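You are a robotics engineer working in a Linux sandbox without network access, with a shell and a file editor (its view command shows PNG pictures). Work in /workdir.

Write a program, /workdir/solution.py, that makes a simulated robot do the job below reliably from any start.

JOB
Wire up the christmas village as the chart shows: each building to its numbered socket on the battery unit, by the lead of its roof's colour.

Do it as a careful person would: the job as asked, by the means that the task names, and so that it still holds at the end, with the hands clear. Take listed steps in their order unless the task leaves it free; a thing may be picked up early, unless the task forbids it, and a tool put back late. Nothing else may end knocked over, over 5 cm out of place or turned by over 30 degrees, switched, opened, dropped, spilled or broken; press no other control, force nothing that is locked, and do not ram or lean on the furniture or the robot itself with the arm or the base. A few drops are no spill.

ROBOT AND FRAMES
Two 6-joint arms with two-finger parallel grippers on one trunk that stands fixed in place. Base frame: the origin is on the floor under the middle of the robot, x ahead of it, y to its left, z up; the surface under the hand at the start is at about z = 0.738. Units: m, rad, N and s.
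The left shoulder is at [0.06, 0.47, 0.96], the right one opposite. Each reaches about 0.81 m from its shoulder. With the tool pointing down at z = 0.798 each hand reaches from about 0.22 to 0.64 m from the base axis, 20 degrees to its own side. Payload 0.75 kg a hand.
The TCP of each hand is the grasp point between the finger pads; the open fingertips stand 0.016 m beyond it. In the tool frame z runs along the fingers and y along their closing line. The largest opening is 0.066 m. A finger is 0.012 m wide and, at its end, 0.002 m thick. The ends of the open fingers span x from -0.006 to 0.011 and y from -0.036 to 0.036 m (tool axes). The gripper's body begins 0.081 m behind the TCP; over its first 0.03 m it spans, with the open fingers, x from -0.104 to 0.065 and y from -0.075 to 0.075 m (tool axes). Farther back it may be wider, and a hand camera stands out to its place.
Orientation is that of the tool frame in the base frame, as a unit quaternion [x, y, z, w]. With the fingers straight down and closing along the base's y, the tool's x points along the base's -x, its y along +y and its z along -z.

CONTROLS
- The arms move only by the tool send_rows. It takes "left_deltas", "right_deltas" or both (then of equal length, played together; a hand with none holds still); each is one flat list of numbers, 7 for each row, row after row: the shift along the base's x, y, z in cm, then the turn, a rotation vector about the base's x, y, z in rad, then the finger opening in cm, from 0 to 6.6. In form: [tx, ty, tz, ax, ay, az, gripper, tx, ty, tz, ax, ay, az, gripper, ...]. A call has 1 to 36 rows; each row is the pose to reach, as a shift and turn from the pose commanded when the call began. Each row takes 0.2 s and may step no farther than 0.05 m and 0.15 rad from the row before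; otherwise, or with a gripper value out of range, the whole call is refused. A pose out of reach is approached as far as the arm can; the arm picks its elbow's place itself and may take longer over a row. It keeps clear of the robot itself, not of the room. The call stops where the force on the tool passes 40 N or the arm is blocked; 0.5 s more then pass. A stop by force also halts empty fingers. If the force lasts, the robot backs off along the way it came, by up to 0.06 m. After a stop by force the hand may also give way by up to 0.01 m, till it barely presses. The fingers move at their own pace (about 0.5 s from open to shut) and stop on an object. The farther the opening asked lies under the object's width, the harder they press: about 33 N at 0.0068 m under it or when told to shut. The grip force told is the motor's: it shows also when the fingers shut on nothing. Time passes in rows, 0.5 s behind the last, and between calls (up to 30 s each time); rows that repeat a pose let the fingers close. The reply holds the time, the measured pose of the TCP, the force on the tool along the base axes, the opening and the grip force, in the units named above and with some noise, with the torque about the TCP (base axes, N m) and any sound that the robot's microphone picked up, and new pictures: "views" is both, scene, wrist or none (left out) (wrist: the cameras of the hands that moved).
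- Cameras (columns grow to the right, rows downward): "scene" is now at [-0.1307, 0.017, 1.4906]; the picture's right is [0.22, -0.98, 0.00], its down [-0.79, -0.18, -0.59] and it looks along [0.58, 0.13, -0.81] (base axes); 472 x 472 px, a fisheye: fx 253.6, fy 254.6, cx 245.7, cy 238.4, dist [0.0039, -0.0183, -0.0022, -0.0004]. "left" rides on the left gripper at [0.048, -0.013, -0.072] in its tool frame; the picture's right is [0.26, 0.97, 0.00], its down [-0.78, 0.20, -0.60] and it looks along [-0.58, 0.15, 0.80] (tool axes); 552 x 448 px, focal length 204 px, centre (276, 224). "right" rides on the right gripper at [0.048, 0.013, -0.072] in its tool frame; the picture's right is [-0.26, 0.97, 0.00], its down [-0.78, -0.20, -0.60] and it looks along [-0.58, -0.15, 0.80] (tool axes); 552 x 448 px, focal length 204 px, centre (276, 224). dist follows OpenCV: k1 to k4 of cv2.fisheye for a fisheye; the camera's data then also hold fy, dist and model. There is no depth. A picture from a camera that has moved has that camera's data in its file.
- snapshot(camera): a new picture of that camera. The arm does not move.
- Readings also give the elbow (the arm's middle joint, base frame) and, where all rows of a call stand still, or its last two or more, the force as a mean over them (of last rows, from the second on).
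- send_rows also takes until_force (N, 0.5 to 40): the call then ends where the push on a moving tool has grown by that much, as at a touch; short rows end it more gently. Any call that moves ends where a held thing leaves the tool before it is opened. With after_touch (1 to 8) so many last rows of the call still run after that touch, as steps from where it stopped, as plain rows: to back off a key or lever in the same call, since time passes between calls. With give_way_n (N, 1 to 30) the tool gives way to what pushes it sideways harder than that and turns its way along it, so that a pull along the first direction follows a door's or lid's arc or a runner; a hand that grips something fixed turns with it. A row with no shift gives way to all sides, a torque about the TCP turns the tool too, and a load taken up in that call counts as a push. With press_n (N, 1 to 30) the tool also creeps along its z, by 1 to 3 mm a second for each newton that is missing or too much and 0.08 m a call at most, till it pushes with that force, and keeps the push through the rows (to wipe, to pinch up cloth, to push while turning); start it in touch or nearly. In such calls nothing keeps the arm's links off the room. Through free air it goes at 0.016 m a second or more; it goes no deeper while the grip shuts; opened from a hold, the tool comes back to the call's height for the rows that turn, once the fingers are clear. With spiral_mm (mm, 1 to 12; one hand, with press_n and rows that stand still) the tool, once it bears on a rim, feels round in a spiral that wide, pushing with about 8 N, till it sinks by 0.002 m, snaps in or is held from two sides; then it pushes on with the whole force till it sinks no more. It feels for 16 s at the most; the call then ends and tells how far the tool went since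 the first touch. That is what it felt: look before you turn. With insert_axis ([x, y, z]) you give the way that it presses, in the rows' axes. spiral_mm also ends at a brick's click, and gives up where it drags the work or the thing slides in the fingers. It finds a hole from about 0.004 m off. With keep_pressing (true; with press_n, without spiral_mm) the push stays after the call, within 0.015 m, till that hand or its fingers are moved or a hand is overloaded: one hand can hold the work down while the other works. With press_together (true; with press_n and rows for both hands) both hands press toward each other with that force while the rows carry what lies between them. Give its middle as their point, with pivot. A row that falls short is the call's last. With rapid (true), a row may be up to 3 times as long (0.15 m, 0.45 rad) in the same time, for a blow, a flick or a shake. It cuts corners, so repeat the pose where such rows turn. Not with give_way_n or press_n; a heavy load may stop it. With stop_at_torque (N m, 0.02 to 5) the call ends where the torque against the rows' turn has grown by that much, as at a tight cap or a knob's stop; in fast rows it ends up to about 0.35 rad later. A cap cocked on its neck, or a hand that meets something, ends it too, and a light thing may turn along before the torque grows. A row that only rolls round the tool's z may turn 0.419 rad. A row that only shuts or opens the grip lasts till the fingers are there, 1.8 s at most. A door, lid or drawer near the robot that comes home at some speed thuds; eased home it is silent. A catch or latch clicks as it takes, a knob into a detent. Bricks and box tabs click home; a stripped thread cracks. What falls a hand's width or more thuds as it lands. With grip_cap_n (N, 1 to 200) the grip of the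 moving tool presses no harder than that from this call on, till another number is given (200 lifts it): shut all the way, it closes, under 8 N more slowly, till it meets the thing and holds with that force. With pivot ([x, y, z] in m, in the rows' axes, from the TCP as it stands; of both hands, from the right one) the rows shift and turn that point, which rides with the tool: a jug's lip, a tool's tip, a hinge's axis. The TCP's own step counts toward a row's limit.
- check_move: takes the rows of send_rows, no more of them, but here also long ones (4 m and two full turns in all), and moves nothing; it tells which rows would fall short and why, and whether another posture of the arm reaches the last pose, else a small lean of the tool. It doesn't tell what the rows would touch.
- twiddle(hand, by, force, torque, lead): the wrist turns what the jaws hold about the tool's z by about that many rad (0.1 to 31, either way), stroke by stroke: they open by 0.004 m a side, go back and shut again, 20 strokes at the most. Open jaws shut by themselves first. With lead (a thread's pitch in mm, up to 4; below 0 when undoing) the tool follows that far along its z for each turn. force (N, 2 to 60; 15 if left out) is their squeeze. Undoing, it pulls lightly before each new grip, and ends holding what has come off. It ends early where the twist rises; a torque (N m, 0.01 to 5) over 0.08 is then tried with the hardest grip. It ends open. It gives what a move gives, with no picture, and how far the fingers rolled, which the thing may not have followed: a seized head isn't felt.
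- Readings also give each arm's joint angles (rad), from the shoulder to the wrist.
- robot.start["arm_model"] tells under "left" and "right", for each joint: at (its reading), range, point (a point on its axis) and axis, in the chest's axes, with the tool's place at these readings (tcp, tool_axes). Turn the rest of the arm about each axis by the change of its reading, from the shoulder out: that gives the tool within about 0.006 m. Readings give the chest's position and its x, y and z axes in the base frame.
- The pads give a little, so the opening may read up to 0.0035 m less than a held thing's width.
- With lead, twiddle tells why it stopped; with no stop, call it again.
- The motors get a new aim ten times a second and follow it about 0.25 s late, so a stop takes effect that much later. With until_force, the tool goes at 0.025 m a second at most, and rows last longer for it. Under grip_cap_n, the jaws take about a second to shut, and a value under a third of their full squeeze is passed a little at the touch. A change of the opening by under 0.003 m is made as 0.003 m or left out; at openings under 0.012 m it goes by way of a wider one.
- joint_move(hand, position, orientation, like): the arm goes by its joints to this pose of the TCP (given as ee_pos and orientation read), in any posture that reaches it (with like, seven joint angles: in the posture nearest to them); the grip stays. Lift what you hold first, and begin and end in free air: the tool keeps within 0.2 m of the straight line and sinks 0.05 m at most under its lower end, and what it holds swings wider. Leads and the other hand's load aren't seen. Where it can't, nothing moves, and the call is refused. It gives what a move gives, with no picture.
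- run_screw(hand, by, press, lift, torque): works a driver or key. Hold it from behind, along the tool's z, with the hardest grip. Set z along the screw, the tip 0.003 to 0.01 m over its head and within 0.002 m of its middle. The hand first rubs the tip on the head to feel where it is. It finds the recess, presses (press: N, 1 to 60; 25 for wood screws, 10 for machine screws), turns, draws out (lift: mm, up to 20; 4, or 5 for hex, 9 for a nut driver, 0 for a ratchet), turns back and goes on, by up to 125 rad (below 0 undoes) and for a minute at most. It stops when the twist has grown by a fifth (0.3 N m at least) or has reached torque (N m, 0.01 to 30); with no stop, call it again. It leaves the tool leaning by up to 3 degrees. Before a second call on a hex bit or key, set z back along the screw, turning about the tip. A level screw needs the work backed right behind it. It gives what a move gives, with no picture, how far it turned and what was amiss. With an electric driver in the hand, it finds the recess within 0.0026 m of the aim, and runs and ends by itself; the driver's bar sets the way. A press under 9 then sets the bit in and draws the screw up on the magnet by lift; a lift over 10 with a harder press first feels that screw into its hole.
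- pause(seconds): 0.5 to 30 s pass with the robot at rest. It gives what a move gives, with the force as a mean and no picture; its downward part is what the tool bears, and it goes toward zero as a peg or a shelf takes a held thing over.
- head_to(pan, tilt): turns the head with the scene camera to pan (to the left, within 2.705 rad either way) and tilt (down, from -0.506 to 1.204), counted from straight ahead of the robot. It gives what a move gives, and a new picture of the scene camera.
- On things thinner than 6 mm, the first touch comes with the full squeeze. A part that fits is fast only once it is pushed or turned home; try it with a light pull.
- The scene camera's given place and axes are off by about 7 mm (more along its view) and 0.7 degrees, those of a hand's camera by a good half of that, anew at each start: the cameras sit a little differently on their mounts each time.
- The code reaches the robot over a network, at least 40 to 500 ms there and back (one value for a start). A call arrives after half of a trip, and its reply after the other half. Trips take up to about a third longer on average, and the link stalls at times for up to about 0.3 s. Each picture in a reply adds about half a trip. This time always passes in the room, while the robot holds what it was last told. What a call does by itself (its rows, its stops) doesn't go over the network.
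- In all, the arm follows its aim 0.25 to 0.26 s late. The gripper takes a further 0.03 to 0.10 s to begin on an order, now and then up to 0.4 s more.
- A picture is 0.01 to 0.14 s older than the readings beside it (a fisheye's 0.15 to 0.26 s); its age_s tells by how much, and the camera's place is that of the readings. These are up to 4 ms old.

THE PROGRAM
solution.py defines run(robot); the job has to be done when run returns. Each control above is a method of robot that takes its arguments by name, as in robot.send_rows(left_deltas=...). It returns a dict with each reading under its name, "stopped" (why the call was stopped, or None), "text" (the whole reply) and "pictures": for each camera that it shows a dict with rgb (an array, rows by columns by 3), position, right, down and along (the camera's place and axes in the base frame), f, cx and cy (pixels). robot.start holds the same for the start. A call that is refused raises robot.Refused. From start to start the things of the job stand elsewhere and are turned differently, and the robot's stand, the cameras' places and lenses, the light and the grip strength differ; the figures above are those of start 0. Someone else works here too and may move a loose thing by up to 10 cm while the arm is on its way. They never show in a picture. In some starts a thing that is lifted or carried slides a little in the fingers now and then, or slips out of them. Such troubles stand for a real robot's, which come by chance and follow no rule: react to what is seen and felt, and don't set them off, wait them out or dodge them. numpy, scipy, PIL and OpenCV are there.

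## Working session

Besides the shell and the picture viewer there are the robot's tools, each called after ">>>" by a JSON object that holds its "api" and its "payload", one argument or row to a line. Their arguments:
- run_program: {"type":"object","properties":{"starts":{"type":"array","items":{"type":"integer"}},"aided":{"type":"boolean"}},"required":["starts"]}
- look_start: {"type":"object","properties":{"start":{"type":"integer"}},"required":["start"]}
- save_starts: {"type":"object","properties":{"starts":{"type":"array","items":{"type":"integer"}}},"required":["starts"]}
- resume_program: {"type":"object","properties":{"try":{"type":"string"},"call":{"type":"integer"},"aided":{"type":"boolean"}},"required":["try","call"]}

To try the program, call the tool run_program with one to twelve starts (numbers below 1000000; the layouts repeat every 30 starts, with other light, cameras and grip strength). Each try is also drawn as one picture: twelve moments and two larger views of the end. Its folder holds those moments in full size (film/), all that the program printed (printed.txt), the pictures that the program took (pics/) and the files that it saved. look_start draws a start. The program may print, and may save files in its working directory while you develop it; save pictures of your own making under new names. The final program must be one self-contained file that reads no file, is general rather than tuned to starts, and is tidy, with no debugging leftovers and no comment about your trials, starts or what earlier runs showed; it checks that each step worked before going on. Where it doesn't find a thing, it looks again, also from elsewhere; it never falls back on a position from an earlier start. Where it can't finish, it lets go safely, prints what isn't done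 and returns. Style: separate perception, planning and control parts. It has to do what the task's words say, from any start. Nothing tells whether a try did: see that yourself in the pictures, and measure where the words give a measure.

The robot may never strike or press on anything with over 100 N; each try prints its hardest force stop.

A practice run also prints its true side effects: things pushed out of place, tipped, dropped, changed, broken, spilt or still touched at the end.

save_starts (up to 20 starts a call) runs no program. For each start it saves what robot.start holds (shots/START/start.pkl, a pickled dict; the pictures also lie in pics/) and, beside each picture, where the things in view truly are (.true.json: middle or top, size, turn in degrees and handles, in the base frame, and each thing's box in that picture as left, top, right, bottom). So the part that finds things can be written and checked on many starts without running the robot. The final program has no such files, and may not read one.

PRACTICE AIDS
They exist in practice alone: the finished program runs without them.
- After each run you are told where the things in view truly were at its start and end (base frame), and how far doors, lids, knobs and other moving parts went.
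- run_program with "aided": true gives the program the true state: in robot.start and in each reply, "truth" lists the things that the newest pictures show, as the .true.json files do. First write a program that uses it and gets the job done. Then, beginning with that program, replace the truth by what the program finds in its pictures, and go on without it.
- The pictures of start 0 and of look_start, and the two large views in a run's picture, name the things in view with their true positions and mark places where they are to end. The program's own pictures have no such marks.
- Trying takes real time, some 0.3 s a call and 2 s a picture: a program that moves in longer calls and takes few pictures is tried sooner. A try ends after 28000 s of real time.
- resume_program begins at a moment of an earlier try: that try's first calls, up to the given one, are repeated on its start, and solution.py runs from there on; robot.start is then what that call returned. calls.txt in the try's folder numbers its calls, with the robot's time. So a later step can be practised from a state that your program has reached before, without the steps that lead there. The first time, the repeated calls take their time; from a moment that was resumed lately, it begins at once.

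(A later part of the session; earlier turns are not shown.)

```bash
cd /workdir; cat src/58_survey.py src/60_job.py
```

```text
# ----------------------------------------------------------------------------
# Control: looking round
# ----------------------------------------------------------------------------

def spread_about(middle, half_x, half_y, half_z=0.0):
    return middle + np.array(list(product((-1, 0, 1), repeat=3))) * [half_x, half_y, half_z]


class Survey:
    """Takes the cameras to the things and keeps the picture of the village up to date."""

    def __init__(self, robot, hands, village):
        self.robot, self.hands, self.village = robot, hands, village
        self.sightings, self.buildings_seen = [], []

    def use(self, hand):
        """Only one arm is over the table at a time."""
        for other in self.hands.values():
            if other is not hand:
                other.park()
        return hand

    def look_at(self, points, directions, distances, hand=None):
        """A view of the points by this hand, else by the nearer one if it can; None if there is none."""
        nearer_first = sorted(self.hands.values(), key=lambda hand: -SIDE[hand.arm.hand] * points[:, 1].mean()
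                              - (0 if hand.parked else 0.1))
        for hand in [hand] if hand else nearer_first:
            try:
                view = self.use(hand).look_at(points, directions, distances)
            except Setback as setback:
                NOTE("look failed", setback)
                continue
            if view:
                return view
        return None

    def first_look(self):
        village = self.village
        self.find_unit()
        for name in ("right", "left"):
            hand = self.use(self.hands[name])
            self.calibrate(hand)
            for aside in (0.36, 0.2, 0.02):
                self.look_for_buildings(village.unit.p + [0.15, SIDE[name] * aside, 0], hand)
        for ahead, aside in product((0.2, 0.1, 0.28), (0.44, 0.28, 0.1, -0.1, -0.28, -0.44)):
            if len({seen.colour for seen in self.buildings_seen}) < len(COLOURS):
                self.look_for_buildings(village.unit.p + [ahead, aside, 0])
        marks = self.fit()
        for colour in {seen.colour for seen in self.buildings_seen}:
            yaw = np.median([seen.frame.yaw for seen in self.buildings_seen if seen.colour == colour])
            village.buildings[colour] = Pose.level(marks[colour], yaw)
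        village.face = np.median([unit_face(sighting.view, village.unit) for sighting in self.sightings
                                  if sighting.height == UNIT_HEIGHT], 0)
        if not village.buildings:
            raise Setback("no building was found")
        self.read_chart()
        for aside in (0.19, -0.19):
            self.look_for_plugs(village.unit.p + [-0.05, aside, 0])
        NOTE("survey", village.table, village.unit.p, {c: f.p for c, f in village.buildings.items()}, village.chart)

    def find_unit(self):
        self.use(None)
        for pan, tilt in ((0.0, 0.9), (0.4, 0.8), (-0.4, 0.8)):
            self.robot.head_to(pan=pan, tilt=tilt)
            view = View(self.robot.snapshot(camera="scene")["pictures"]["scene"])
            KEEP("scene", view)
            self.village.unit = find_unit_roughly(view, self.village.table)
            if self.village.unit:
                return
        raise Setback("the battery unit was not found")

    def calibrate(self, hand):
        """Look at the unit's markings from many sides, to learn the errors of an arm and its camera."""
        corners = self.village.unit.to_world(list(product((-0.05, 0.02), np.linspace(-0.125, 0.125, 6), [0])))
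        sightings = []
        for distances in ((0.17, 0.22, 0.28), (0.25, 0.32)):
            postures = hand.planner.viewpoints(corners, looking_down(range(0, 360, 30), (42, 58, 75)), distances, True)
            for posture in varied(postures, hand.arm.posture, 11):
                try:
                    hand.go(posture)
                except Setback as setback:
                    NOTE("cal failed", setback)
                    continue
                view = hand.arm.look()
                KEEP("cal", view)
                sightings += filter(None, [sight_unit(view, self.village.unit)])
            if len(sightings) >= 7:
                break
        if len(sightings) < 4:
            raise Setback(f"the {hand.arm.hand} camera can't make out the battery unit")
        self.sightings += sightings
        self.fit()

    def fit(self):
        self.village.table, marks, misfits = adjust(self.sightings, self.village.table)
        NOTE("fit", len(misfits), np.percentile(misfits, [50, 90, 100]))
        self.village.unit = unit_from_marks(marks)
        return marks

    def buildings_about(self, place, hand=None):
        place = np.r_[place[:2], self.village.table + BASE_HEIGHT]
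        view = self.look_at(spread_about(place + [0.01, 0, 0.03], 0.07, 0.15, 0.03),
                            looking_down((-30, -15, 0, 15, 30), (50, 60)), (0.28, 0.33), hand)
        KEEP("houses", view)
        return [seen for seen in (find_buildings(view, place, 0.15, 0.3) if view else [])
                if np.linalg.norm(seen.frame.p - view.camera.p) < 0.45]

    def look_for_buildings(self, place, hand=None):
        found = self.buildings_about(place, hand)
        if found:
            view = found[0].view
            self.buildings_seen += found
            self.sightings.append(Sighting(view, [seen.colour for seen in found], BASE_HEIGHT,
                                           np.array([seen.frame.p for seen in found])))
            view.calibration.white = np.median([seen.white for seen in self.buildings_seen
                                                if seen.view.calibration is view.calibration], 0)

    def look_down_on(self, place, half=0.05, distances=(0.21, 0.26)):
        return self.look_at(spread_about(np.r_[place[:2], self.village.table], half, half),
                            looking_down(range(0, 360, 60), (75,)) + [-UP], distances)

    def look_again(self, end):
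        """Make sure of the places of the battery unit and of an end's building, which may have been moved."""
        village = self.village
        view = self.look_down_on(village.unit.p, 0.1, (0.28, 0.33))
        found = view and locate_unit(view, village.face, village.unit, 0.12, 0.6)
        if found and np.abs(found.to_world(socket_places()) - village.unit.to_world(socket_places())).max() > NOTABLE_SHIFT:
            NOTE("MOVED unit", found.p - village.unit.p)
            village.unit = found
        for seen in [] if end.at_unit else self.buildings_about(village.socket(end).p):
            if seen.colour == end.colour and np.linalg.norm(seen.frame.p - village.socket(end).p) > NOTABLE_SHIFT:
                NOTE("MOVED", end, seen.frame.p - village.socket(end).p)
                village.buildings[end.colour] = seen.frame

    def read_chart(self):
        village = self.village
        middle = np.mean([frame.p for frame in village.buildings.values()], 0) + [0.24, 0, 0.13]
        for aside, up in product((0, 0.15, -0.15), (0, 0.06)):
            view = self.look_at(spread_about(middle + [0, aside, up], 0.02, 0.2, 0.12),
                                looking_down((-20, 0, 20), (30, 38)), (0.42, 0.48))
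            KEEP("chart", view)
            village.chart = view and read_chart(view, middle + [0, aside, 0])
            if village.chart:
                return
        raise Setback("the chart could not be read")

    def look_for_plugs(self, place):
        """Look down on a place; plugs that should show there and don't are marked as gone."""
        village = self.village
        view = self.look_down_on(place)
        if view is None:
            return []
        found = find_plugs(view, village)
        KEEP("leads", view, found=found)
        NOTE(" plugs at", place[:2], [(plug.colour, round(plug.score, 2)) for plug in found])
        for plug in village.loose:
            if in_plain_sight(view, plug.middle):
                plug.score = 0.0
        fair = [plug for plug in found if plug.score > 2 * LIKELY]
        village.loose = fair + [plug for plug in village.loose if not any(
            other.colour == plug.colour and (not plug.score or np.linalg.norm(other.middle - plug.middle) < 0.025)
            for other in fair)]
        return found

    def inspect(self, plug):
        """Look from three sides at what seems to be a plug; gives it as it lies or hangs, or None."""
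        place, views = plug.middle + 0.02 * unit(plug.seen_from - plug.middle), []
        for azimuth in (0, 120, 240):
            directions = looking_down((azimuth - 25, azimuth, azimuth + 25), (64, 72))
            views += filter(None, [self.look_at(spread_about(place, 0.035, 0.035, 0.03), directions, (0.18, 0.22, 0.26))])
            KEEP("inspect", views[-1] if views else None, plug=plug)
        found = plug_in_space(views, plug.seen_from, plug.middle) if len(views) > 1 else None
        NOTE("INSPECT", len(views), plug.middle, found)
        if found and found.colour == plug.colour and found.score > LIKELY and all(
                block.distance(found.middle) > 0.004 for block in self.village.uprights()):
            return self.village.lying(found) or found
        return None

    def find_lead(self, colour, warily):
        """The loose plugs of a colour: looked for where they last were, then all over the table."""
        village, refuted = self.village, []
        known = sorted((plug for plug in village.loose if plug.colour == colour), key=lambda plug: -plug.score)
        side = np.sign(village.buildings[colour].p[1] - village.unit.p[1])
        likely = known[0].middle if known else village.unit.p + [-0.06, 0.18 * side, 0]
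        grid = [village.unit.p + [x, y, 0] for x, y in product((-0.13, 0.03, 0.13), np.arange(-0.45, 0.46, 0.15))]
        places, doubtful = [likely] + sorted(grid, key=lambda place: np.linalg.norm(place - likely)), []
        for count, place in enumerate(places, 1):
            plugs = [plug for plug in self.look_for_plugs(place) if plug.colour == colour]
            if not warily and any(plug.score > SURE for plug in plugs):
                return [plug for plug in plugs if plug.score > SURE]
            doubtful = sorted(doubtful + [replace(plug) for plug in plugs], key=lambda plug: plug.score)
            while doubtful and doubtful[-1].score > (FAINT if count % 7 == 1 < count else 2 * LIKELY) and len(refuted) < count:
                plug = doubtful.pop()
                if all(np.linalg.norm(plug.middle - other) > 0.015 for other in refuted):
                    if found := self.inspect(plug):
                        return [found]
                    refuted.append(plug.middle)
        raise Setback(f"no loose {colour} plug was found")
# ----------------------------------------------------------------------------
# The job
# ----------------------------------------------------------------------------

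MOST_FAILURES = 6                           # for each end


class Job:
    def __init__(self, robot):
        self.village = Village()
        self.arms = {name: Arm(robot, name) for name in SIDE}
        self.hands = {name: Hand(arm, self.village) for name, arm in self.arms.items()}
        self.survey = Survey(robot, self.hands, self.village)

    def run(self):
        self.survey.first_look()
        self.wire_up()
        self.survey.use(None)
        KEEP("scene", View(self.survey.robot.snapshot(camera="scene")["pictures"]["scene"]))
        print("seated", len(self.village.seated))

    def wire_up(self):
        """Make all connections; one that has failed twice waits for the others."""
        order, failures = working_order(self.village), Counter()
        while pending := [end for end in order if end not in self.village.seated and failures[end] < MOST_FAILURES]:
            end = next_end(sorted(pending, key=lambda end: failures[end] // 2), self.village, self.arms.values())
            try:
                self.connect(end, warily=failures[end] > 0)
            except Setback as setback:
                NOTE("SETBACK", end, setback)
                failures[end] += 1
                for hand in self.hands.values():
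                    hand.planner.failed += hand.planner.tried[-1:]
                    self.recover(hand)
            for hand in self.hands.values():
                hand.planner.tried.clear()
            KEEP("scene", View(self.survey.robot.snapshot(camera="scene")["pictures"]["scene"]))

    def recover(self, hand):
        try:
            if hand.held and hand.arm.holds_plug():
                hand.arm.bear(0)
                hand.arm.glide(hand.arm.pose.shifted(0.04 * UP), 0.006)
                return hand.lay(hand)
        except Setback as setback:
            NOTE("RECOVERY FAILED", setback)
        try:
            if not hand.parked:
                hand.let_go()
        except Setback as setback:
            NOTE("RECOVERY FAILED", setback)

    def connect(self, end, warily):
        if warily:
            self.survey.look_again(end)
        socket = self.village.socket(end)
        for _ in range(3):
            plugs = self.survey.find_lead(end.colour, warily)
            hand = self.take(list(filter(self.village.lying, plugs)), lambda planner, plug: planner.grasps_for(plug, socket))
            if hand:
                return hand.plug_in(end)
            takers = [hand for hand in self.hands.values() if hand.planner.difficulty(end) < np.inf]
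            hand = takers and self.take(plugs, lambda planner, plug: planner.grasps(plug, MOVING_GRASPS))
            if not hand:
                break
            hand.lay(hand if hand in takers else takers[0])
        raise Setback("the plug or its socket is out of reach")

    def take(self, plugs, grasps):
        """Pick up the handiest of these plugs; gives the hand that has it, or None if none can.

        The farthest is preferred, as its cord won't be drawn across the other.
        """
        farthest = max(plugs, key=lambda plug: plug.middle[0], default=None)
        choices = [(option.cost - 3 * plug.score - 3 * (plug is farthest), hand, plug, option)
                   for hand in self.hands.values() for plug in plugs for option in grasps(hand.planner, plug)]
        if not choices:
            return None
        _, hand, plug, option = min(choices, key=lambda choice: choice[0])
        plug.score = 0.0
        self.survey.use(hand).pick(plug, option)
        return hand


def run(robot):
    Job(robot).run()
```

```bash
cd /workdir; cat src/34_plugs.py src/35_sockets.py src/32_unit.py src/33_buildings.py
```

```text
# ----------------------------------------------------------------------------
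# Perception: the plugs
# ----------------------------------------------------------------------------

def plug_outline():
    """Points round a plug's coloured part: x toward the pin, y, a rim's height, the outward x and y."""
    def rim(x, y):
        return x, y, np.sqrt(PLUG_RADIUS**2 - y**2), np.sign(x), 0

    half = ([(x, PLUG_RADIUS, 0, 0, 1) for x in np.linspace(-0.0115, 0.0115, 12)]
            + [(x, 0.0042 + 0.15 * (x + BODY_HALF), 0, 0, 1) for x in np.linspace(-0.0215, -0.0155, 5)]
            + [rim(BODY_HALF, y) for y in np.linspace(0.0005, 0.0048, 5)]
            + [rim(-BODY_HALF, 0.0052)] * 2)
    return np.vstack([half, np.multiply(half, [1, -1, 1, 1, -1])])


OUTLINE = np.array([[*row, 0.3 * row[0]] for row in plug_outline()])
OUTLINE_IN_HAND = np.array([[*row, row[0] - 0.003 * row[3]] for row in plug_outline() if not -0.012 < row[0] < 0.007])
FAINT, LIKELY, SURE = 0.04, 0.15, 0.6       # scores of plugs
SCATTER = np.vstack([np.zeros(5), np.random.default_rng(0).uniform(-1, 1, (300, 5))])


def outline_scores(view, camera, outline, middles, axes, gap):
    """How well a view shows a plug's outline at each of many poses, given in the same frame as the camera."""
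    x, y, rim, out_x, out_y, core_x = outline.T
    middles, axes = camera.to_local(middles), axes @ camera.R
    behind = np.sum(middles * axes, -1, keepdims=True)
    facing = unit(behind * axes - middles)
    frames = np.stack([axes, np.cross(facing, axes), facing], 1)
    z = rim * np.sign((x + behind) * out_x)
    outer, inner, core = (
        sample(view.tint, view.lens.pixels(middles[:, None] + np.stack(np.broadcast_arrays(*spot, z), -1) @ frames))
        for spot in [(x + gap * out_x, y + gap * out_y), (x - gap * out_x, y - gap * out_y), (core_x, 0.3 * y)])
    outside, inside = np.linalg.norm(outer - core, axis=-1), np.linalg.norm(inner - core, axis=-1)
    return np.mean((outside - inside) / (outside + inside + 0.1), -1)


def loose_plug_scores(views, middles, axes, gap):
    """How well the views show a whole plug, with its bare pin, at each of many poses."""
    spine, total = np.array([-0.019, -0.008, 0, 0.008, 0.0165, 0.0185, 0.0205]), 0
    for view in views:
        vivid = sample(view.vividness, view.pixels(middles[:, None] + spine[:, None] * axes[:, None]))
        bare = ramp(vivid[:, spine > BODY_HALF].mean(1) / (vivid[:, spine < BODY_HALF].mean(1) + 0.01), 1, 0)
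        total += 0.75 * outline_scores(view, view.camera, OUTLINE, middles, axes, gap) + 0.25 * bare
    return total / len(views)


def fit_plug(scoring, guess, shifts, swings, gaps):
    """Move a plug onto its picture in ever finer steps.

    The rows of shifts (up to three) and swings (up to two) tell how far its middle and axis may move.
    """
    middle, axis, scale = guess.middle, guess.axis, 1.0
    for gap in gaps:
        middles = middle + scale * SCATTER[:, :len(shifts)] @ shifts
        axes = unit(axis + scale * SCATTER[:, 3:3 + len(swings)] @ swings)
        scores = scoring(middles, axes, gap)
        best = np.argsort(-scores)[:4]
        middle, axis, scale = middles[best].mean(0), unit(axes[best].mean(0)), scale * 0.55
    return Plug(guess.colour, middle, axis, float(scores[best].mean()))


def judged(view, plug):
    """The plug with its colour, and a score from 0 to 1 for a plain, vivid body, a sleeve and a bare pin."""
    facing = np.cross(plug.axis, np.cross(view.camera.p - plug.middle, plug.axis))
    patch = Patch(view, Pose(plug.middle, frame_from(facing, plug.axis)), 0.03, 0.03, 0.001)
    x, y = patch.stencil(0.0295)
    body = (abs(x) < 0.0105) & (abs(y) < 0.0035)
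    pin, sleeve = ((abs(x - at) < 0.003) & (abs(y) < 0.0015) for at in (0.0195, -0.0185))
    flanks = [(abs(x) < 0.012) & (abs(y - side) < 0.0025) for side in (-0.01, 0.01)]
    ratio = patch.rgb / view.white
    tones, vivid, colour = tone(ratio), abs(chroma(ratio)), np.median(ratio[body], 0)
    name, unlike = colour_name(colour), np.linalg.norm(tones - tone(colour), axis=-1)
    proud = min(np.linalg.norm(tones[pin] - np.median(tones[np.roll(pin, side, 1)], 0), axis=-1).mean()
                for side in (-6, 6))
    cues = [ramp(plug.score, 0.35, 0.55) * ramp(plug.score, -0.2, 0.8),
            ramp(np.ptp(colour) / np.ptp(COLOURS[name]), 0.48, 0.66),
            ramp(colour.sum() / sum(COLOURS[name]), 0.35, 0.58, 0.2),
            ramp(min(np.median(unlike[flank]) for flank in flanks), 0.12, 0.3),
            ramp(np.percentile(unlike[body], 60), 0.56, 0.3, 0.2),
            ramp(np.percentile(unlike[sleeve], 30), 0.62, 0.35, 0.4),
            ramp(np.percentile(vivid[pin], 30) / (np.median(vivid[body]) + 0.01), 1.05, 0.42, 0.15),
            ramp(proud, 0.05, 0.3, 0.2)]
    return Plug(name, plug.middle, plug.axis, float(np.prod(cues)), view.camera.p)


def find_blobs(patch, white):
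    """The places of coloured spots that are thicker than a cord."""
    ratio, ground = patch.rgb / white, cv2.medianBlur(patch.rgb.astype(np.uint8), 27) / white
    strength = np.maximum(np.linalg.norm(tone(ratio) - tone(ground), axis=-1),
                          0.6 * np.linalg.norm(tint(ratio) - tint(ground), axis=-1)) * (np.ptp(ratio, axis=-1) > 0.1)
    thick = cv2.morphologyEx(strength, cv2.MORPH_OPEN, cv2.getStructuringElement(cv2.MORPH_ELLIPSE, (5, 5)))
    return patch.place(peaks(cv2.GaussianBlur(thick, (0, 0), 3) * patch.seen, 0.06, 6))


def likeliest_plug(views, places, tilts=(0,)):
    """The likeliest plug about these places, in any direction; from one view alone it is taken to lie level there."""
    grid = np.array(list(product(np.linspace(-0.016, 0.016, 9), (-0.003, 0, 0.003), [0])))
    turns = np.array([turn(UP * yaw) @ turn([0, tilt, 0]) for yaw, tilt in product(np.radians(range(0, 360, 15)), tilts)])
    shifts, axes = np.vstack(grid @ turns.transpose(0, 2, 1)), np.repeat(turns[..., 0], len(grid), 0)
    scoring, in_space = partial(loose_plug_scores, views), len(views) > 1
    scores = np.concatenate([scoring(place + shifts, axes, 0.0025) for place in places])
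    middles, axes = np.vstack([place + shifts for place in places]), np.tile(axes, (len(places), 1))
    pixel = np.linalg.norm(places[0] - views[0].camera.p) / views[0].lens.focal[0]
    least, found = max(0.2, 0.6 * scores.max()), []
    while not found or (len(found) < (2 if found[0].score > SURE else 5) and scores.max() > least):
        guess = Plug(None, middles[scores.argmax()], axes[scores.argmax()])
        scores[(axes @ guess.axis > 0.5) & (np.linalg.norm(middles - guess.middle, axis=1) < 0.007)] = -1
        plug = fit_plug(scoring, guess, 0.004 * np.eye(3)[:2 + in_space],
                        0.25 * np.array([np.cross(UP, guess.axis), UP])[:1 + in_space],
                        np.linspace(0.0022, min(0.002, 1.15 * pixel), 4 + in_space))
        verdicts = sorted((judged(view, plug) for view in views), key=lambda verdict: verdict.score)
        found.append(verdicts[(len(views) - 1) // 2])
    return max(found, key=lambda plug: plug.score)


def plug_in_space(views, eye, seen):
    """The plug that one view showed from this eye, which may hang or lean there, from several views."""
    down = seen - eye
    places = [seen + down * height / down[2] for height in np.arange(0, 0.07, 0.008)]
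    return likeliest_plug(views, places, np.radians([0, 25, -25, 50, -50]))


def resting_place(view, place, village):
    """Where a plug lies that is seen in the direction of this place; None if something upright is there."""
    eye = view.camera.p

    def on_ray(height):
        return eye + np.multiply.outer((height - eye[2]) / (place[2] - eye[2]), place - eye)

    top = max(flat.top for flat in village.flats() if flat.covers(on_ray(flat.top + PLUG_RADIUS)))
    ray = on_ray(top + np.arange(PLUG_RADIUS, 0.09, 0.004))
    return ray[0] if all(block.distance(ray).min() > 0.003 for block in village.uprights()) else None


def in_plain_sight(view, place):
    down = place - view.camera.p
    around = place + 0.018 * np.array([heading(yaw) for yaw in np.arange(6) * np.pi / 3])
    return np.hypot(*down[:2]) < -down[2] and view.shows(around)


def find_plugs(view, village):
    """The loose plugs under a hand's camera."""
    below = np.r_[view.camera.p[:2], village.table + PLUG_RADIUS]
    radius = view.camera.p[2] - below[2]
    found = []
    for blob in find_blobs(Patch(view, Pose(below), radius, radius, 0.0015), view.white):
        place = resting_place(view, blob, village) if in_plain_sight(view, blob) else None
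        if place is not None:
            found.append(likeliest_plug([view], [place]))
    return [plug for plug in found if plug.score > FAINT
            and plug is max((other for other in found if np.linalg.norm(other.middle - plug.middle) < 0.011),
                            key=lambda other: other.score)]


def refind_plug(view, plug):
    """A closer look at a lying plug that was seen before; None if it doesn't lie there any more."""
    across, scoring = np.cross(UP, plug.axis), partial(loose_plug_scores, [view])
    for aside in (0, 0.008, -0.008):
        found = likeliest_plug([view], [plug.middle + aside * across])
        if found.colour == plug.colour and found.score > LIKELY and angle_between(found.axis, plug.axis) < 0.4:
            return found
    found = fit_plug(scoring, plug, 0.005 * np.eye(3)[:2], [0.1 * across], (0.002, 0.0016, 0.0012, 0.001))
    return found if found.score > 0.4 else None


def cords_beside(view, frame):
    """The places along a frame's x at which cords cross the lanes to both sides of a plug that lies in its origin."""
    patch = Patch(view, frame, 0.07, 0.03, 0.001)
    x, y, _ = np.moveaxis(frame.to_local(patch.points), -1, 0)
    lanes, tints = patch.seen & (abs(abs(y) - 0.0125) < 0.0035), tint(patch.rgb / view.white)
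    odd = tints - np.median(tints[lanes], 0)
    cord = lanes & (np.hypot(odd[..., 0], odd[..., 1]) + odd[..., 2] > 0.4) & (abs(chroma(patch.rgb / view.white)) > 0.25)
    return x[cord.sum(1) > 2, 0]


def held_plug(view, mount, guess):
    """How far a plug of known slant sticks out of the fingers, in the tool's frame."""
    return fit_plug(partial(outline_scores, view, mount, OUTLINE_IN_HAND), guess, np.array([0.008 * guess.axis, [0, 0.0025, 0]]),
                    np.zeros((0, 3)), (0.0015, 0.0012, 0.0009, 0.0007, 0.0006, 0.0006))
# ----------------------------------------------------------------------------
# Perception: a socket from close by
# ----------------------------------------------------------------------------

NOTABLE_SHIFT = 0.008


def sight_hole(view, place, within, least=0.7):
    """The middle of the empty socket within this distance of a place, or None; cords may hide part of it."""
    patch = Patch(view, Pose(place), within + 0.009, within + 0.009, 0.0003)
    ratio = patch.rgb / view.white
    cords = (np.ptp(ratio, axis=-1) > 0.17) & (abs(chroma(ratio)) > 0.38)
    bare, grey = patch.seen & ~cv2.dilate(cords.astype(np.uint8), np.ones((5, 5))).astype(bool), ratio.mean(-1)
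    radius = np.hypot(*patch.stencil(0.0075))
    disc, hole = radius < 0.0075, radius < HOLE_RADIUS
    shown, hole_shown = mean_over(bare, disc) + 1e-3, mean_over(bare, hole) + 1e-3
    mean, square = mean_over(grey * bare, disc) / shown, mean_over(grey**2 * bare, disc) / shown
    share = np.minimum(hole_shown * hole.sum() / (shown * disc.sum()), 0.5)
    darker = mean - mean_over(grey * bare, hole) / hole_shown
    score = darker * np.sqrt(share / (1 - share) / (abs(square - mean**2) + 0.002))
    score *= (hole_shown > 0.45) & (shown > 0.45) & (np.linalg.norm(patch.points - place, axis=-1) < within)
    return patch.points.reshape(-1, 3)[score.argmax()] if score.max() > least else None


def plug_stands_in(view, hole, colour):
    spine = hole + np.outer(np.linspace(0.008, 0.028, 11), UP)
    return coloured(sample(view.rgb, view.pixels(spine[None])) / view.white, colour).mean() > 0.6


def follow_socket(view, village, end):
    """Update the village if the view shows that a socket has been moved; tells how far it has."""
    was = village.socket(end)
    if end.at_unit:
        found = locate_unit(view, village.face, village.unit, 0.06, 0.3)
        if found and np.linalg.norm((found * village.unit.inverse() * was).p - was.p) > NOTABLE_SHIFT:
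            village.unit = found
    else:
        found = sight_hole(view, was.p, 0.045, 0.85)
        if found is not None and np.linalg.norm(found - was.p) > NOTABLE_SHIFT:
            village.buildings[end.colour] = Pose(found, was.R)
    return np.linalg.norm(village.socket(end).p - was.p)


def crossing(rays, height):
    """The place where lines of sight (eye, place seen) meet, given its height roughly."""
    rows, values = [0.08 * UP[None]], [[0.08 * height]]
    for eye, seen in rays:
        along = unit(seen - eye)
        rows.append((np.eye(3) - np.outer(along, along)) * 0.1 / np.linalg.norm(seen - eye))
        values.append(rows[-1] @ eye)
    return np.linalg.lstsq(np.vstack(rows), np.concatenate(values), rcond=None)[0]
# ----------------------------------------------------------------------------
# Perception: the battery unit
# ----------------------------------------------------------------------------

def find_unit_roughly(view, table):
    """The dark green box with white marks, in a view of the whole table."""
    patch = Patch(view, Pose([0.45, 0, table + UNIT_HEIGHT]), 0.4, 0.6, 0.004)
    red, green, _ = np.moveaxis(patch.rgb, -1, 0)
    greenish = np.clip((green - red) / (green + red + 20), -0.15, 0.1)
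    pale = patch.rgb.min(-1)
    ground = cv2.morphologyEx(pale, cv2.MORPH_OPEN, np.ones((7, 7), np.uint8))
    marked = (pale - ground) / (pale + ground + 20)
    best = (0.2, None)
    for yaw in np.radians(np.arange(-88, 92, 4)):
        x, y = patch.stencil(0.16, yaw)
        inside = (abs(x + 0.005) < 0.04) & (abs(y) < 0.125)
        around = (abs(x + 0.012) < 0.07) & (abs(y) < 0.15) & ~inside
        marks = (abs(x + 0.014) < 0.024) & (abs(y) < 0.11) & (np.cos(2 * np.pi * y / SOCKET_PITCH) < -0.3)
        score = (mean_over(greenish, inside) - mean_over(greenish, around)
                 + mean_over(marked, marks) - mean_over(marked, inside & ~marks))
        if score.max() > best[0]:
            best = (score.max(), Pose.level(patch.place(np.unravel_index(score.argmax(), score.shape)), yaw))
    return best[1]


def find_rings(patch):
    """The places of the white rings round empty sockets."""
    radius = np.hypot(*patch.stencil(RING_RADIUS + 0.003))
    ring = cv2.GaussianBlur(((radius > HOLE_RADIUS) & (radius < RING_RADIUS)).astype(np.float32), (0, 0), 1)
    pale = patch.rgb.min(-1)
    contrast = mean_over(pale, ring) / (mean_over(pale, radius < HOLE_RADIUS) + 5)
    score = likeness(pale, ring) * patch.seen * (contrast > 1.15)
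    return patch.place(peaks(score, 0.55, int(0.012 / patch.cell))[:20])


def white_middle(view, frame, half_x, half_y):
    """The middle of the white mark that lies in a window, or None if it isn't wholly there."""
    patch = Patch(view, frame, half_x, half_y, 0.0004)
    pale = patch.rgb.min(-1)
    rim = np.ones(pale.shape, bool)
    rim[2:-2, 2:-2] = False
    terms = np.dstack([*np.indices(pale.shape), np.ones(pale.shape)])
    lift = pale - terms @ np.linalg.lstsq(terms[rim], pale[rim], rcond=None)[0]
    top = np.percentile(lift, 97)
    weight = np.clip(lift / max(top, 1) - 0.35, 0, 0.3)
    if top < 20 or not patch.seen.all() or weight[rim].mean() > 0.004:
        return None
    return np.tensordot(weight / weight.sum(), patch.points, 2)


def sight_unit(view, rough):
    """The rings and digits of the whole, empty battery unit, looked for about a rough pose."""
    rings = find_rings(Patch(view, rough, 0.12, 0.22, 0.001))
    for ends in combinations(rings, 2):
        first, last = sorted(ends, key=lambda p: -rough.to_local(p)[1])
        scale = np.linalg.norm(first - last) / ((SOCKETS - 1) * SOCKET_PITCH)
        gaps = np.linalg.norm(np.linspace(first, last, SOCKETS)[:, None] - rings, axis=-1)
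        if not 0.8 < scale < 1.25 or gaps.min(1).max() > 0.006:
            continue
        yaw = yaw_of(first - last) - np.pi / 2
        found = {}
        for number, ring in enumerate(rings[gaps.argmin(1)], 1):
            digit = ring + heading(yaw) * DIGIT_OFFSET * scale
            found["ring", number] = white_middle(view, Pose.level(ring, yaw), 0.0125 * scale, 0.014 * scale)
            found["digit", number] = white_middle(view, Pose.level(digit, yaw), 0.0145 * scale, 0.015 * scale)
        found = {name: place for name, place in found.items() if place is not None}
        if len(found) >= SOCKETS:
            return Sighting(view, list(found), UNIT_HEIGHT, np.array(list(found.values())))
    return None


def unit_from_marks(marks):
    rings = np.array([marks["ring", number] for number in range(1, SOCKETS + 1)])
    return Pose.level(rings.mean(0), yaw_of(socket_places()[:, 1] @ rings) - np.pi / 2)


def white_marks(patch, white):
    """How much each cell looks like a white mark on a darker ground."""
    pale = (patch.rgb / white).min(-1)
    ground = cv2.morphologyEx(pale, cv2.MORPH_OPEN, np.ones((int(0.02 / patch.cell) | 1,) * 2, np.uint8))
    return ramp(pale - ground, 0.1, 0.3) * patch.seen


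def unit_face(view, unit_pose):
    """The markings on the battery unit's top, to know it by later."""
    return white_marks(Patch(view, unit_pose, 0.044, 0.125, 0.0015), view.white)


def locate_unit(view, face, about, shift, swing):
    """The battery unit's pose within a shift and a swing of the given one, also if partly hidden; or None."""
    best = (0.25, None)
    for yaw in np.linspace(-swing, swing, 1 + 2 * int(swing / 0.025)):
        patch = Patch(view, Pose.level(about.p, about.yaw + yaw), 0.044 + shift, 0.125 + shift, 0.0015)
        score = likeness(white_marks(patch, view.white), face)
        if score.max() > best[0]:
            best = (score.max(), Pose(patch.points.reshape(-1, 3)[score.argmax()], patch.plane.R))
    return best[1]
# ----------------------------------------------------------------------------
# Perception: the buildings and the chart
# ----------------------------------------------------------------------------

def find_holes(patch):
    """The places of small, round, dark holes in something white, the clearest first."""
    x, y = patch.stencil(0.009)
    radius, bearing = np.hypot(x, y), np.arctan2(y, x)
    pale, bright = patch.rgb.min(-1), patch.rgb.max(-1)
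    rim = (radius > HOLE_RADIUS + 0.002) & (radius < 0.008)
    sectors = np.array([mean_over(pale, rim & (np.cos(bearing - a) > 0.9)) for a in np.arange(8) * np.pi / 4])
    score = (sectors.min(0) - mean_over(bright, radius < HOLE_RADIUS - 0.0013)) / (mean_over(bright, rim) + 25)
    return patch.place(peaks(score * (mean_over(patch.seen, rim) > 0.99), 0.15, int(0.012 / patch.cell)))


def dark_middle(view, place):
    """The middle of the hole that lies about this place."""
    for _ in range(2):
        patch = Patch(view, Pose(place), 0.006, 0.006, 0.0002)
        grey, radius = patch.rgb.mean(-1), np.linalg.norm(patch.points - place, axis=-1)
        light, dark = np.median(grey[(radius > 0.0055) & (radius < 0.0075)]), np.percentile(grey, 5)
        weight = np.clip((light - grey) / max(light - dark, 1) - 0.3, 0, 0.3) * (radius < 0.0055) + 1e-9
        place = np.tensordot(weight / weight.sum(), patch.points, 2)
    return place


def base_yaw(view, hole):
    """The turn of a building, from the edges of the part of its base that lies before the house."""
    patch = Patch(view, Pose(hole), 0.08, 0.08, 0.001)
    pale = cv2.GaussianBlur(cv2.morphologyEx(patch.rgb.min(-1), cv2.MORPH_CLOSE,
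                                             cv2.getStructuringElement(cv2.MORPH_ELLIPSE, (9, 9))), (0, 0), 1.5)
    slopes = np.dstack(np.gradient(pale)) * patch.seen[..., None]

    def outline(yaw):
        x, y, _ = np.moveaxis(Pose.level(hole, yaw).to_local(patch.points), -1, 0)
        along, across = slopes @ heading(yaw)[:2], slopes @ heading(yaw + np.pi / 2)[:2]
        edges = [(along, -x, abs(y) < 0.04, 0.026), (-across, y, abs(x + 0.003) < 0.024, 0.044),
                 (across, -y, abs(x + 0.003) < 0.024, 0.044)]
        return sum(np.convolve(np.histogram(out[part], 24, (least, least + 0.024), weights=rise[part])[0],
                               [1, 2, 1]).max() for rise, out, part, least in edges)

    return max(np.radians(np.arange(-44, 45, 2)), key=outline)


@dataclass
class BuildingSeen:
    view: View
    frame: Pose
    white: np.ndarray
    colour: str


def find_buildings(view, middle, half_x, half_y):
    """The buildings about a place on the bases' level: a hole in a white base, a roof behind it."""
    found = []
    for hole in find_holes(Patch(view, Pose(middle), half_x, half_y, 0.001)):
        around = Patch(view, Pose(hole), 0.014, 0.014, 0.001)
        white = np.median(around.rgb, (0, 1))
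        plain = np.abs(around.rgb - white).max(-1) < 0.15 * white.max()
        if (plain & around.seen).mean() < 0.72 or white.min() < 0.55 * white.max():
            continue
        hole = dark_middle(view, hole)
        frame = Pose.level(hole, base_yaw(view, hole))
        slope = Patch(view, frame * Pose([0.044, 0, 0.064], turn([0, -np.pi / 4, 0])), 0.005, 0.034, 0.001)
        shares = {name: np.mean(coloured(slope.rgb / white, name) & slope.seen) for name in COLOURS}
        if slope.seen.mean() > 0.7 and max(shares.values()) > 0.12:
            found.append(BuildingSeen(view, frame, white, max(shares, key=shares.get)))
    return found


def read_chart(view, middle):
    """The colours of the chart's rows from socket 1 down, read off the drawn plugs and roofs, or None."""
    patch = Patch(view, Pose(middle, turn([0, -CHART_SLOPE, 0])), 0.24, 0.4, 0.002)
    paper = cv2.morphologyEx(patch.rgb, cv2.MORPH_CLOSE, np.ones((17, 17), np.uint8)) + 1
    ratio, pale = cv2.blur(patch.rgb / paper, (9, 3)), paper / view.white
    spots = peaks(np.ptp(ratio, axis=-1) * patch.seen * (pale.min(-1) > 0.75 * pale.max(-1)), 0.12, 7)[:60]
    readings = Counter()
    for top, bottom in product(spots, spots):
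        height, slant = top - bottom
        gaps = np.linalg.norm((np.linspace(top, bottom, SOCKETS)[:, None] - spots) * [1, 0.5], axis=-1)
        if 55 < height < 130 and abs(slant) < 0.35 * height and gaps.min(1).max() < 3.5:
            readings[tuple(colour_name(ratio[tuple(spot)]) for spot in spots[gaps.argmin(1)])] += 1
    return next((list(colours) for colours, count in readings.most_common()
                 if count > 1 and set(colours) == set(COLOURS)), None)
```

```bash
cd /workdir; cat dev/S.py dev/note.py dev/kv.py dev/moved.py dev/sum.py dev/resume.py dev/st.py; ls runs | tail -15; ls runs/027*58* ; du -sh runs
```

```text
"""load src/*.py as one namespace"""
import glob,pickle,json,time,sys,os
for _f in sorted(glob.glob('/workdir/src/*.py')): exec(compile(open(_f).read(),_f,'exec'))
np.set_printoptions(linewidth=200,suppress=True,precision=2)
def show(ims,cols,name='a'):
    ims=[np.clip(i if i.ndim==3 else np.dstack([i]*3),0,255).astype(np.uint8) for i in ims]
    H=max(i.shape[0] for i in ims)+2;W=max(i.shape[1] for i in ims)+2;M=np.zeros((-(-len(ims)//cols)*H,cols*W,3),np.uint8)
    for k,i in enumerate(ims): M[k//cols*H:k//cols*H+i.shape[0],k%cols*W:k%cols*W+i.shape[1]]=i
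    cv2.imwrite(f'/workdir/dev/v/{name}.png',M[...,::-1])
def label(im,t,c=(0,255,255)):
    im=np.ascontiguousarray(np.clip(im,0,255).astype(np.uint8));cv2.putText(im,str(t),(3,13),0,.45,c,1,cv2.LINE_AA);return im
def revive(x):
    if isinstance(x,dict):
        d={k:revive(v) for k,v in x.items() if k!='__class__'}
        if '__class__' in x:
            o=object.__new__(globals()[x['__class__']]);o.__dict__.update(d);return o
        return d
    if isinstance(x,(list,tuple)): return type(x)(revive(v) for v in x)
    return x
class Run:
    def __init__(s,name):
        if not os.path.isdir(name): name=sorted(glob.glob(f'/workdir/runs/{name}'))[-1]
        s.name=name;s.log,s.kept=pickle.load(open(name+'/log.pkl','rb'));s.kept=[revive(k) for k in s.kept];s0=s.log[0][2]
        s.kin={h:Kinematics(h,s0['arm_model'][h],s0['chest position']) for h in SIDE}
        s.mount={h:s.rpose(s0,h).inverse()*camera_pose(s0['pictures'][h]) for h in SIDE}
    def rpose(s,r,h): return Pose(r[h+'_ee_pos'],Rotation.from_quat(r[h+'_orientation']).as_matrix())
    def reply(s,i):
        while 'left_ee_pos' not in s.log[i][2]: i-=1
        return s.log[i][2]
    def cal(s,h,k=None):
        c=Calibration(s.kin[h]);c.values=(k or s.kept[-1])['cal'][h].copy();return c
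    def view(s,k,cal=None):
        h=k['hand'];i=k['call']
        while h not in (s.log[i][2].get('pictures') or {}): i-=1
        p=s.log[i][2]['pictures'][h]
        if h=='scene': return View(p)
        r=s.reply(i);c=cal[h] if cal else s.cal(h,k)
        return View(p,c,np.array(r[h+'_joint angles'])[JOINTS],Lens(p).free_of_fingers(s.mount[h]*c.mount,r[h+'_grip_width']))
    def of(s,*kinds): return [k for k in s.kept if k['kind'] in kinds]
    def truth(s,i0=0,i1=None):
        T={}
        for n,k,r in s.log[i0:i1]:
            for t in r.get('truth') or []:
                if 'plug' in t['name']:
                    L=T.setdefault(t['name'],[]);L[:]=[u for u in L if np.linalg.norm(np.subtract(u['centre'],t['centre']))>.008][-1:]+[t]
                else: T[t['name']]=t
        return T
def db(*kinds):
    L=pickle.load(open('/workdir/dev/lay.pkl','rb'))
    for e in pickle.load(open('/workdir/dev/db.pkl','rb')):
        if e['kind'] in kinds: yield dict(e,view=View(e['pic'],free=e['free']),lay=L[e['s']])
if os.path.exists('/workdir/dev/v/a.png'): os.remove('/workdir/dev/v/a.png')

def plot(series,size=(300,260),title='',xr=None,yr=None,line=True):
    W,H=size;im=np.full((H,W,3),255,np.uint8);cols=[(200,0,0),(0,140,0),(0,0,220),(200,120,0),(150,0,150),(0,150,150),(90,90,90)]
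    X=np.concatenate([np.asarray(s[0],float) for s in series]);Y=np.concatenate([np.asarray(s[1],float) for s in series])
    xr=xr or (X.min(),X.max()+1e-9);yr=yr or (Y.min(),Y.max()+1e-9)
    px=lambda x,y:(int(30+(x-xr[0])/(xr[1]-xr[0])*(W-40)),int(H-20-(y-yr[0])/(yr[1]-yr[0])*(H-40)))
    cv2.line(im,px(xr[0],0),px(xr[1],0),(200,200,200));cv2.line(im,px(0,yr[0]),px(0,yr[1]),(200,200,200))
    for k,(x,y) in enumerate(series):
        P=[px(a,b) for a,b in zip(x,y)]
        for p in P: cv2.circle(im,p,2,cols[k%7],-1)
        if line: cv2.polylines(im,[np.array(P)],False,cols[k%7],1,cv2.LINE_AA)
    for t,p in ((title,(60,12)),(f'{yr[1]:.3g}',(0,24)),(f'{yr[0]:.3g}',(0,H-24)),(f'{xr[0]:.3g}',(25,H-5)),(f'{xr[1]:.3g}',(W-40,H-5))): cv2.putText(im,t,p,0,.4,(0,0,0),1,cv2.LINE_AA)
    return im
def views(kinds,pat='*'):
    for f in sorted(glob.glob(f'/workdir/dev/set/{pat}.pkl')):
        for e in pickle.load(open(f,'rb')):
            if e['kind'] in kinds:
                c=Calibration(e['kin']);c.values=e['cal'][e['hand']];c.white=e['white']
                e['view']=View(e['pic'],c,e['angles'],Lens(e['pic']).free_of_fingers(e['mount']*c.mount,e['grip']));e['id']=f"{e['run'][1:3]}/{e['run'][9:]} {e['call']}";yield e
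"""nt.py RUN from to [pattern]: notes without glides"""
import sys,re
for l in open(f'/workdir/runs/{sys.argv[1]}/notes.txt'):
    m=re.match(r'\[(\d+) \S+\]',l)
    if m and int(sys.argv[2])<=int(m[1])<=int(sys.argv[3]) and re.search(sys.argv[4] if len(sys.argv)>4 else 'PICK|LAY|INSERT|SETBACK|plugs at|shut|HOME|TROUBLE|MOVED|TUG|FOREIGN',l):
        l=re.sub(r"Plug\(colour=|array\(|middle=|axis=|score=|\)|'| lead at the|np.float\d+\(",'',l[m.end():].strip());l=re.sub(r'(\.\d{3})\d+',r'\1',l);print(m[1],re.sub(r' +',' ',l)[:260])
"""kv.py RUN call [call...] [RUN call...] [-z]: pictures (upright for insertion views); -z crops the middle"""
from S import *
ims=[];z='-z' in sys.argv
for a in sys.argv[1:]:
    if a=='-z': continue
    if '_' in a: log=pickle.load(open(f'/workdir/runs/{a}/log.pkl','rb'))[0];name=a.split('start')[1];continue
    c=int(a)
    while not log[c][2].get('pictures'): c-=1
    n,p=list(log[c][2]['pictures'].items())[0];im=p['rgb']
    if n=='scene': im=cv2.resize(im[120:330,105:365],(552,448),interpolation=cv2.INTER_CUBIC)
    else:
        if z: im=im[30:300,110:442]
        if p['down'][2]>.5: im=im[::-1,::-1]
    ims.append(label(im,f'{name} {c}'))
show(ims,4 if z else 2 if len(ims) in (2,4) else 3)
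"""moved.py NNN: when the unit or a building moved (aided runs)"""
from S import *
for d in sorted(glob.glob(f'/workdir/runs/{sys.argv[1]}_*')):
    log=pickle.load(open(d+'/log.pkl','rb'))[0];first={};last={};out=[]
    for i,(n,k,r) in enumerate(log):
        for t in r.get('truth') or []:
            if 'plug' in t['name'] or 'lead' in t['name'] or 'centre' not in t: continue
            c=np.r_[np.array(t['centre'][:2])*1e3,t.get('yaw') or 0];first.setdefault(t['name'],c);last.setdefault(t['name'],(c,i))
            if np.abs(c-last[t['name']][0]).max()>5: out.append(f"{t['name'][-7:]}@{last[t['name']][1]}-{i}{np.round(c-first[t['name']]).astype(int).tolist()}");last[t['name']]=(c,i)
            else: last[t['name']]=(last[t['name']][0],i)
    print(d[-7:],' '.join(out))
"""sum.py NNN: setbacks and insertion figures of a run"""
import glob,sys,re
for f in sorted(glob.glob(f'/workdir/runs/{sys.argv[1]}_*/notes.txt')):
    homes=[];ev=[];n=dict(SHOVEL=0,INSPECT=0);end=''
    for l in open(f):
        c=l.split()[0][1:] if l.strip() else ''
        if re.search('SETBACK|TROUBLE|FAILED|CRASH|LAY|MOVED|UNDONE|SHOULDER|ENTER False',l): ev.append(c+' '+re.sub(r' lead at the| the |battery |Plug\(colour=',' ',l.split(']',1)[-1].strip())[:12 if 'LAY' in l or 'ENTER' in l else 70])
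        for k in n: n[k]+=k in l
        if 'HOME' in l: w=l.split('HOME')[1].split();homes.append(w[1] if w[0]=='True' else f'NO@{c}')
        if ' real ' in l: end=l.strip()
    print('==',f.split('/')[3][4:],end,n,'home:',' '.join(homes));ev and print('    '+' | '.join(ev)[:900])
"""resume.py RUN CALL 'code': build a solution.py that restores the state at that call and runs the code (job, village, hands, survey, k=last kept)"""
from S import *
import base64,zlib
R=Run(sys.argv[1]);call=int(sys.argv[2]);raw=pickle.load(open(R.name+'/log.pkl','rb'))[1]
ks=[k for k in raw if k['call']<=call];k=ks[-1];k0=R.of('leads')[0];cal={x:R.cal(x,k0) for x in SIDE};v0=k0['village']
for h in SIDE: cal[h].white=np.median([s.white for q in R.of('houses') if q['hand']==h and q['call']<k0['call'] for v in [R.view(q,cal)] for s in find_buildings(v,np.r_[v0.unit.p[0]+.15,v.camera.p[1],v0.table+BASE_HEIGHT],.15,.3) if np.linalg.norm(s.frame.p-v.camera.p)<.45],0)
face=np.median([unit_face(R.view(c,cal),v0.unit) for c in R.of('cal')],0).astype(np.float16)
held=[q for q in ks if q['kind']=='held']
s0={a:b for a,b in R.log[0][2].items() if a not in('truth','text','pictures')};s0['pictures']={h:dict(p,rgb=np.zeros_like(p['rgb'])) for h,p in R.log[0][2]['pictures'].items()}
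op={h:next((kw[h+'_deltas'][-1]/100 for n,kw,r in R.log[call::-1] if h+'_deltas' in kw),.066) for h in SIDE}
st=dict(k=k,white={h:cal[h].white for h in SIDE},face=face,held=held[-1] if held else None,s0=s0,now={a:b for a,b in R.reply(call).items() if a not in('pictures','text')},aim=R.log[call+1][2]['_aim'],op=op)
os.system('./build.sh')
open('/workdir/solution.py','a').write(f'''
import base64, zlib
def _revive(x):
    if isinstance(x,dict):
        d={{k:_revive(v) for k,v in x.items() if k!='__class__'}}
        if '__class__' in x:
            o=object.__new__(globals()[x['__class__']]);o.__dict__.update(d);return o
        return d
    return type(x)(_revive(v) for v in x) if isinstance(x,(list,tuple)) else x
def _run(robot):
    st=_revive(pickle.loads(zlib.decompress(base64.b64decode("{base64.b64encode(zlib.compress(pickle.dumps(st))).decode()}"))))
    robot.start=st['s0'];_LOG[0]=('start',{{}},st['s0']);job=Job(robot);k=st['k'];village,hands,survey=job.village,job.hands,job.survey
    village.__dict__.update(vars(k['village']));village.seated=set(village.seated);village.unsnapped=set(village.unsnapped);village.face=st['face'].astype(float)
    for h,hand in hands.items():
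        a=hand.arm;a.note(st['now']);a.snapped=False;a.calibration.values=k['cal'][h];a.calibration.white=st['white'][h];a.aim=Pose(*st['aim'][h]);a.opening=st['op'][h]
        hand.parked=effort(a.posture,hand.planner.rest_posture())<.15
        if a.holds_plug(): hand.held=st['held']['held'];hand.grasp=Grasp(np.arctan2(*abs(hand.held.axis[[0,2]])),0,int(np.sign(hand.held.axis[2])));busy=hand
'''+''.join('    '+l+'\n' for l in sys.argv[3].split('\n')))
from S import *
class Rb: pass
def state(run,call):
    R=Run(run);k=[k for k in R.kept if k['call']<=call][-1];Rb.start=R.log[0][2];v=k['village'];v.seated={End(e.colour,e.at_unit) for e in v.seated};P={}
    for h in SIDE:
        a=Arm(Rb,h);a.note(R.reply(call));a.calibration.values=k['cal'][h];P[h]=PlugPlanner(a,v)
    return R,k,v,P
if __name__=='__main__':
  import subprocess
  print(subprocess.getoutput("python3 note.py 024_start42 520 1100 'green'|cut -c1-150|head -8; python3 note.py 024_start45 0 1100 'SETB|LAY|PICK.*yellow'|cut -c1-150; python3 note.py 024_start37 700 1100 'SETB|LAY'|cut -c1-150"))
024_start45
025_start43
026_start43
027_start32
027_start47
027_start48
027_start49
027_start50
027_start51
027_start52
027_start54
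027_start55
027_start57
027_start58
027_start67
calls.txt
film
film.png
log.pkl
notes.txt
pics
printed.txt
solution.py
10G	runs
```

```bash
cd /workdir/dev; df -h /workdir | tail -1; python3 note.py 027_start58 130 300; python3 moved.py 027 | cut -c1-400
```

```text
/dev/vda        252G   14G   68G  17% /
149 HOME True 20 [-0.8 0.4 -5.6] [1]
158 plugs at [ 0.503 -0.263] [(purple, 1.0, (green, 1.0, (green, 1.0]
158 PICK right purple, [ 0.503, -0.263, 0.745 ], [-0.524, 0.851, 0. ], 0.0 [ 48. -26. 0.] 6.363
169 shut 0.010 33.0 [-0.7 -0.3 0.3]
171 INSERT purple battery unit [ 0.477 -0.055 0.775 ] -8 0.0
202 HOME True 14 [-0. 0.1 -4.9] [1]
211 plugs at [ 0.270 -0.216] [(green, 0.99, (green, 0.96, (orange, 0.89, (orange, 0.95]
211 PICK right green, [ 0.307, -0.215 , 0.745 ], [-0.127, 0.991, 0. ], 0.0 [48. 0. 0.] 2.116
222 shut 0.01 33.5 [-1.5 0.6 0.9]
224 INSERT green building [ 0.610 -0.097 0.757 ] 8 0.999
248 HOME True 23 [-0.5 -0.1 -5.7] [1]
257 plugs at [ 0.270 -0.218] [(purple, 0.84]
260 plugs at [ 0.350 -0.185] [(purple, 0.58, (purple, 0.8, (green, 0.81]
260 PICK right green, [ 0.293, -0.299, 0.745 ], [-0.99 , 0.140, 0. ], 0.0 [48. 0. 0.] 1.662
272 shut 0.01 33.3 [-1. -0.9 0.7]
274 INSERT green battery unit [0.489 0.023 0.775 ] 8 0.923
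287 SETBACK green battery unit the socket is not to be seen
289 LAY right green, [0.400, 0.114, 0.745 ], [0.173, 0.984, 0. ], 1.0
start32 
start47 
start48 
start49 del inn@463-592[1, 19, -11]
start50 
start51 
start52  bakery@647-739[-203, -145, 98]  church@671-739[0, -29, 18] ry unit@866-867[-40, 7, -16] ry unit@867-868[-65, 12, -28]  bakery@894-924[-191, -155, 89] ry unit@957-958[-74, 9, -33]
start54 
start55 ry unit@374-375[-99, -90, -32] ry unit@375-376[-88, -82, -27] ry unit@376-377[-80, -84, -23] el mill@335-387[-77, 69, -25] del inn@377-387[1, 5, -6] ry unit@377-400[-84, -72, -31] el mill@413-418[-101, 140, -67] ry unit@420-421[-76, -78, -31] el mill@429-430[-86, 174, 277] ry unit@422-437[-183, -382, -37] el mill@431-444[-291, -83, 246] el mill@450-466[-205, 1, 249] el mill@466-467[-152, 2
start57 
start58 ry unit@210-254[-159, -120, -41] ry unit@254-255[-144, -127, -33] ry unit@256-264[-142, -107, -37] el mill@157-337[-34, 31, -21]
start67 cottage@499-500[-52, -7, -17] ry unit@556-573[-23, -47, 14] cottage@513-573[-83, -25, -4] ry unit@573-574[-47, -46, 26] cottage@573-574[-111, -52, 24]
```

```bash
cd /workdir/dev; python3 kv.py 027_start58 207 211 215 223 226 254; python3 note.py 027_start58 205 256 '.' | cut -c1-130 | head -50
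```

```text
205 glide [-36.2 5.4 59. ] [ 0.8 0.8 -1.4] [1.88, 3.33, -1.48]
209 go right 1 [44. 22. 90. 0. 84. 55.]
211 plugs at [ 0.270 -0.216] [(green, 0.99, (green, 0.96, (orange, 0.89, (orange, 0.95]
211 PICK right green, [ 0.307, -0.215 , 0.745 ], [-0.127, 0.991, 0. ], 0.0 [48. 0. 0.] 2.116
214 go right 1 [ 17. 19. 136. 72. 44. 38.]
215 refound 0.0 [0.1 1.9 0. ] 0.93 []
216 glide [ -3.4 32.2 -36.7] [-0.6 -1. -2.2] [-1.09, -0.94, 1.33]
218 glide [ 0.7 1.1 -10.8] [0.6 1.5 0.3] [-1.54, -0.9, 1.36]
219 glide [-0.6 -1.5 -3. ] [-0.1 0.8 -0. ] [0.63, 0.39, 0.98]
220 glide [ 0.1 -0.8 -3. ] [0.1 0.7 1.8] [-0.63, -1.05, 5.91]
222 shut 0.01 33.5 [-1.5 0.6 0.9]
223 glide [ 5.4 -30.3 54.1] [-1.2 -1.2 -1.8] [1.83, 0.87, -1.97]
224 held [ 1.4 0.8 10. ] 47.5 0.41
224 INSERT green building [ 0.610 -0.097 0.757 ] 8 0.999
226 go right 3 [ 44. 42. 81. -60. 30. 82.]
227 held [ 1.4 0.8 10. ] 47.5 0.39
227 hole [ 0. -0.3 0. ] [610.4 -97.8 757. ]
228 glide [ 39.2 6.9 -15.8] [-1.1 0.2 -1.5] [-3.21, -2.73, 0.35]
229 held [ 1.4 0.8 10. ] 47.5 0.43
229 hole [0. 0.6 0. ] [611.5 -97.4 756.2]
230 glide [ 2.2 0.2 -32.4] [ 0. 1.3 -1.9] [-3.01, -2.43, 1.33]
231 held [ 1.6 0.8 10.2] 47.5 0.4
231 hole [ 0.3 -0.3 0. ] [610.9 -97.5 756.6]
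232 glide [-1.1 -1.5 -2.4] [1.5 1.8 2.5] [2.82, 3.01, -1.75]
233 glide [-1.5 -1.8 -5. ] [ 1.3 -0.1 -1.3] [0.41, 0.32, 0.44]
234 glide [-1.3 0.1 -0.2] [ 0.5 -0.7 -1.1] [2.62, 2.25, -2.28]
235 glide [-0.5 0.7 1.1] [-0.9 -0.5 -1.5] [2.04, 1.35, -1.8]
236 glide [0.9 0.5 1.5] [0.3 1.3 2.3] [0.7, 0.38, -1.52]
237 glide [-0.3 -1.3 -5.3] [0.5 0.8 0.1] [-2.05, -1.49, 0.91]
238 glide [-0.5 -0.8 -2.1] [0.5 0.5 1.6] [0.17, 1.2, 2.48]
240 ENTER True 6.5 -0.4 [-1.5 1. -3.4] [1]
241 press 5 [ 0. -0.1 0. ] [0.75, 0.08, 9.63] [1] 0.01
242 press 8 [ 0.1 -0.1 -0.6] [0.29, -0.71, 11.79] [1] 0.01
243 press 11 [ 0.1 -0.1 -1. ] [1.74, 0.9, 13.54] [1] 0.01
244 press 14 [ 0.1 0.1 -1.7] [0.67, 0.28, 16.4] [1] 0.01
245 press 17 [ 0. 0. -2.1] [2.68, 2.31, 17.25] [1] 0.01
246 press 20 [-0. 0.2 -3.3] [5.09, 3.9, 18.92] [1] 0.01
247 press 23 [-0.4 -0.2 -6.3] [6.33, 4.4, 20.05] [1] 0.01
248 HOME True 23 [-0.5 -0.1 -5.7] [1]
251 glide [-36. -4.8 59.4] [-0.3 0.6 -0.4] [3.02, 2.91, -1.96]
255 go right 1 [44. 22. 91. 0. 84. 55.]
```

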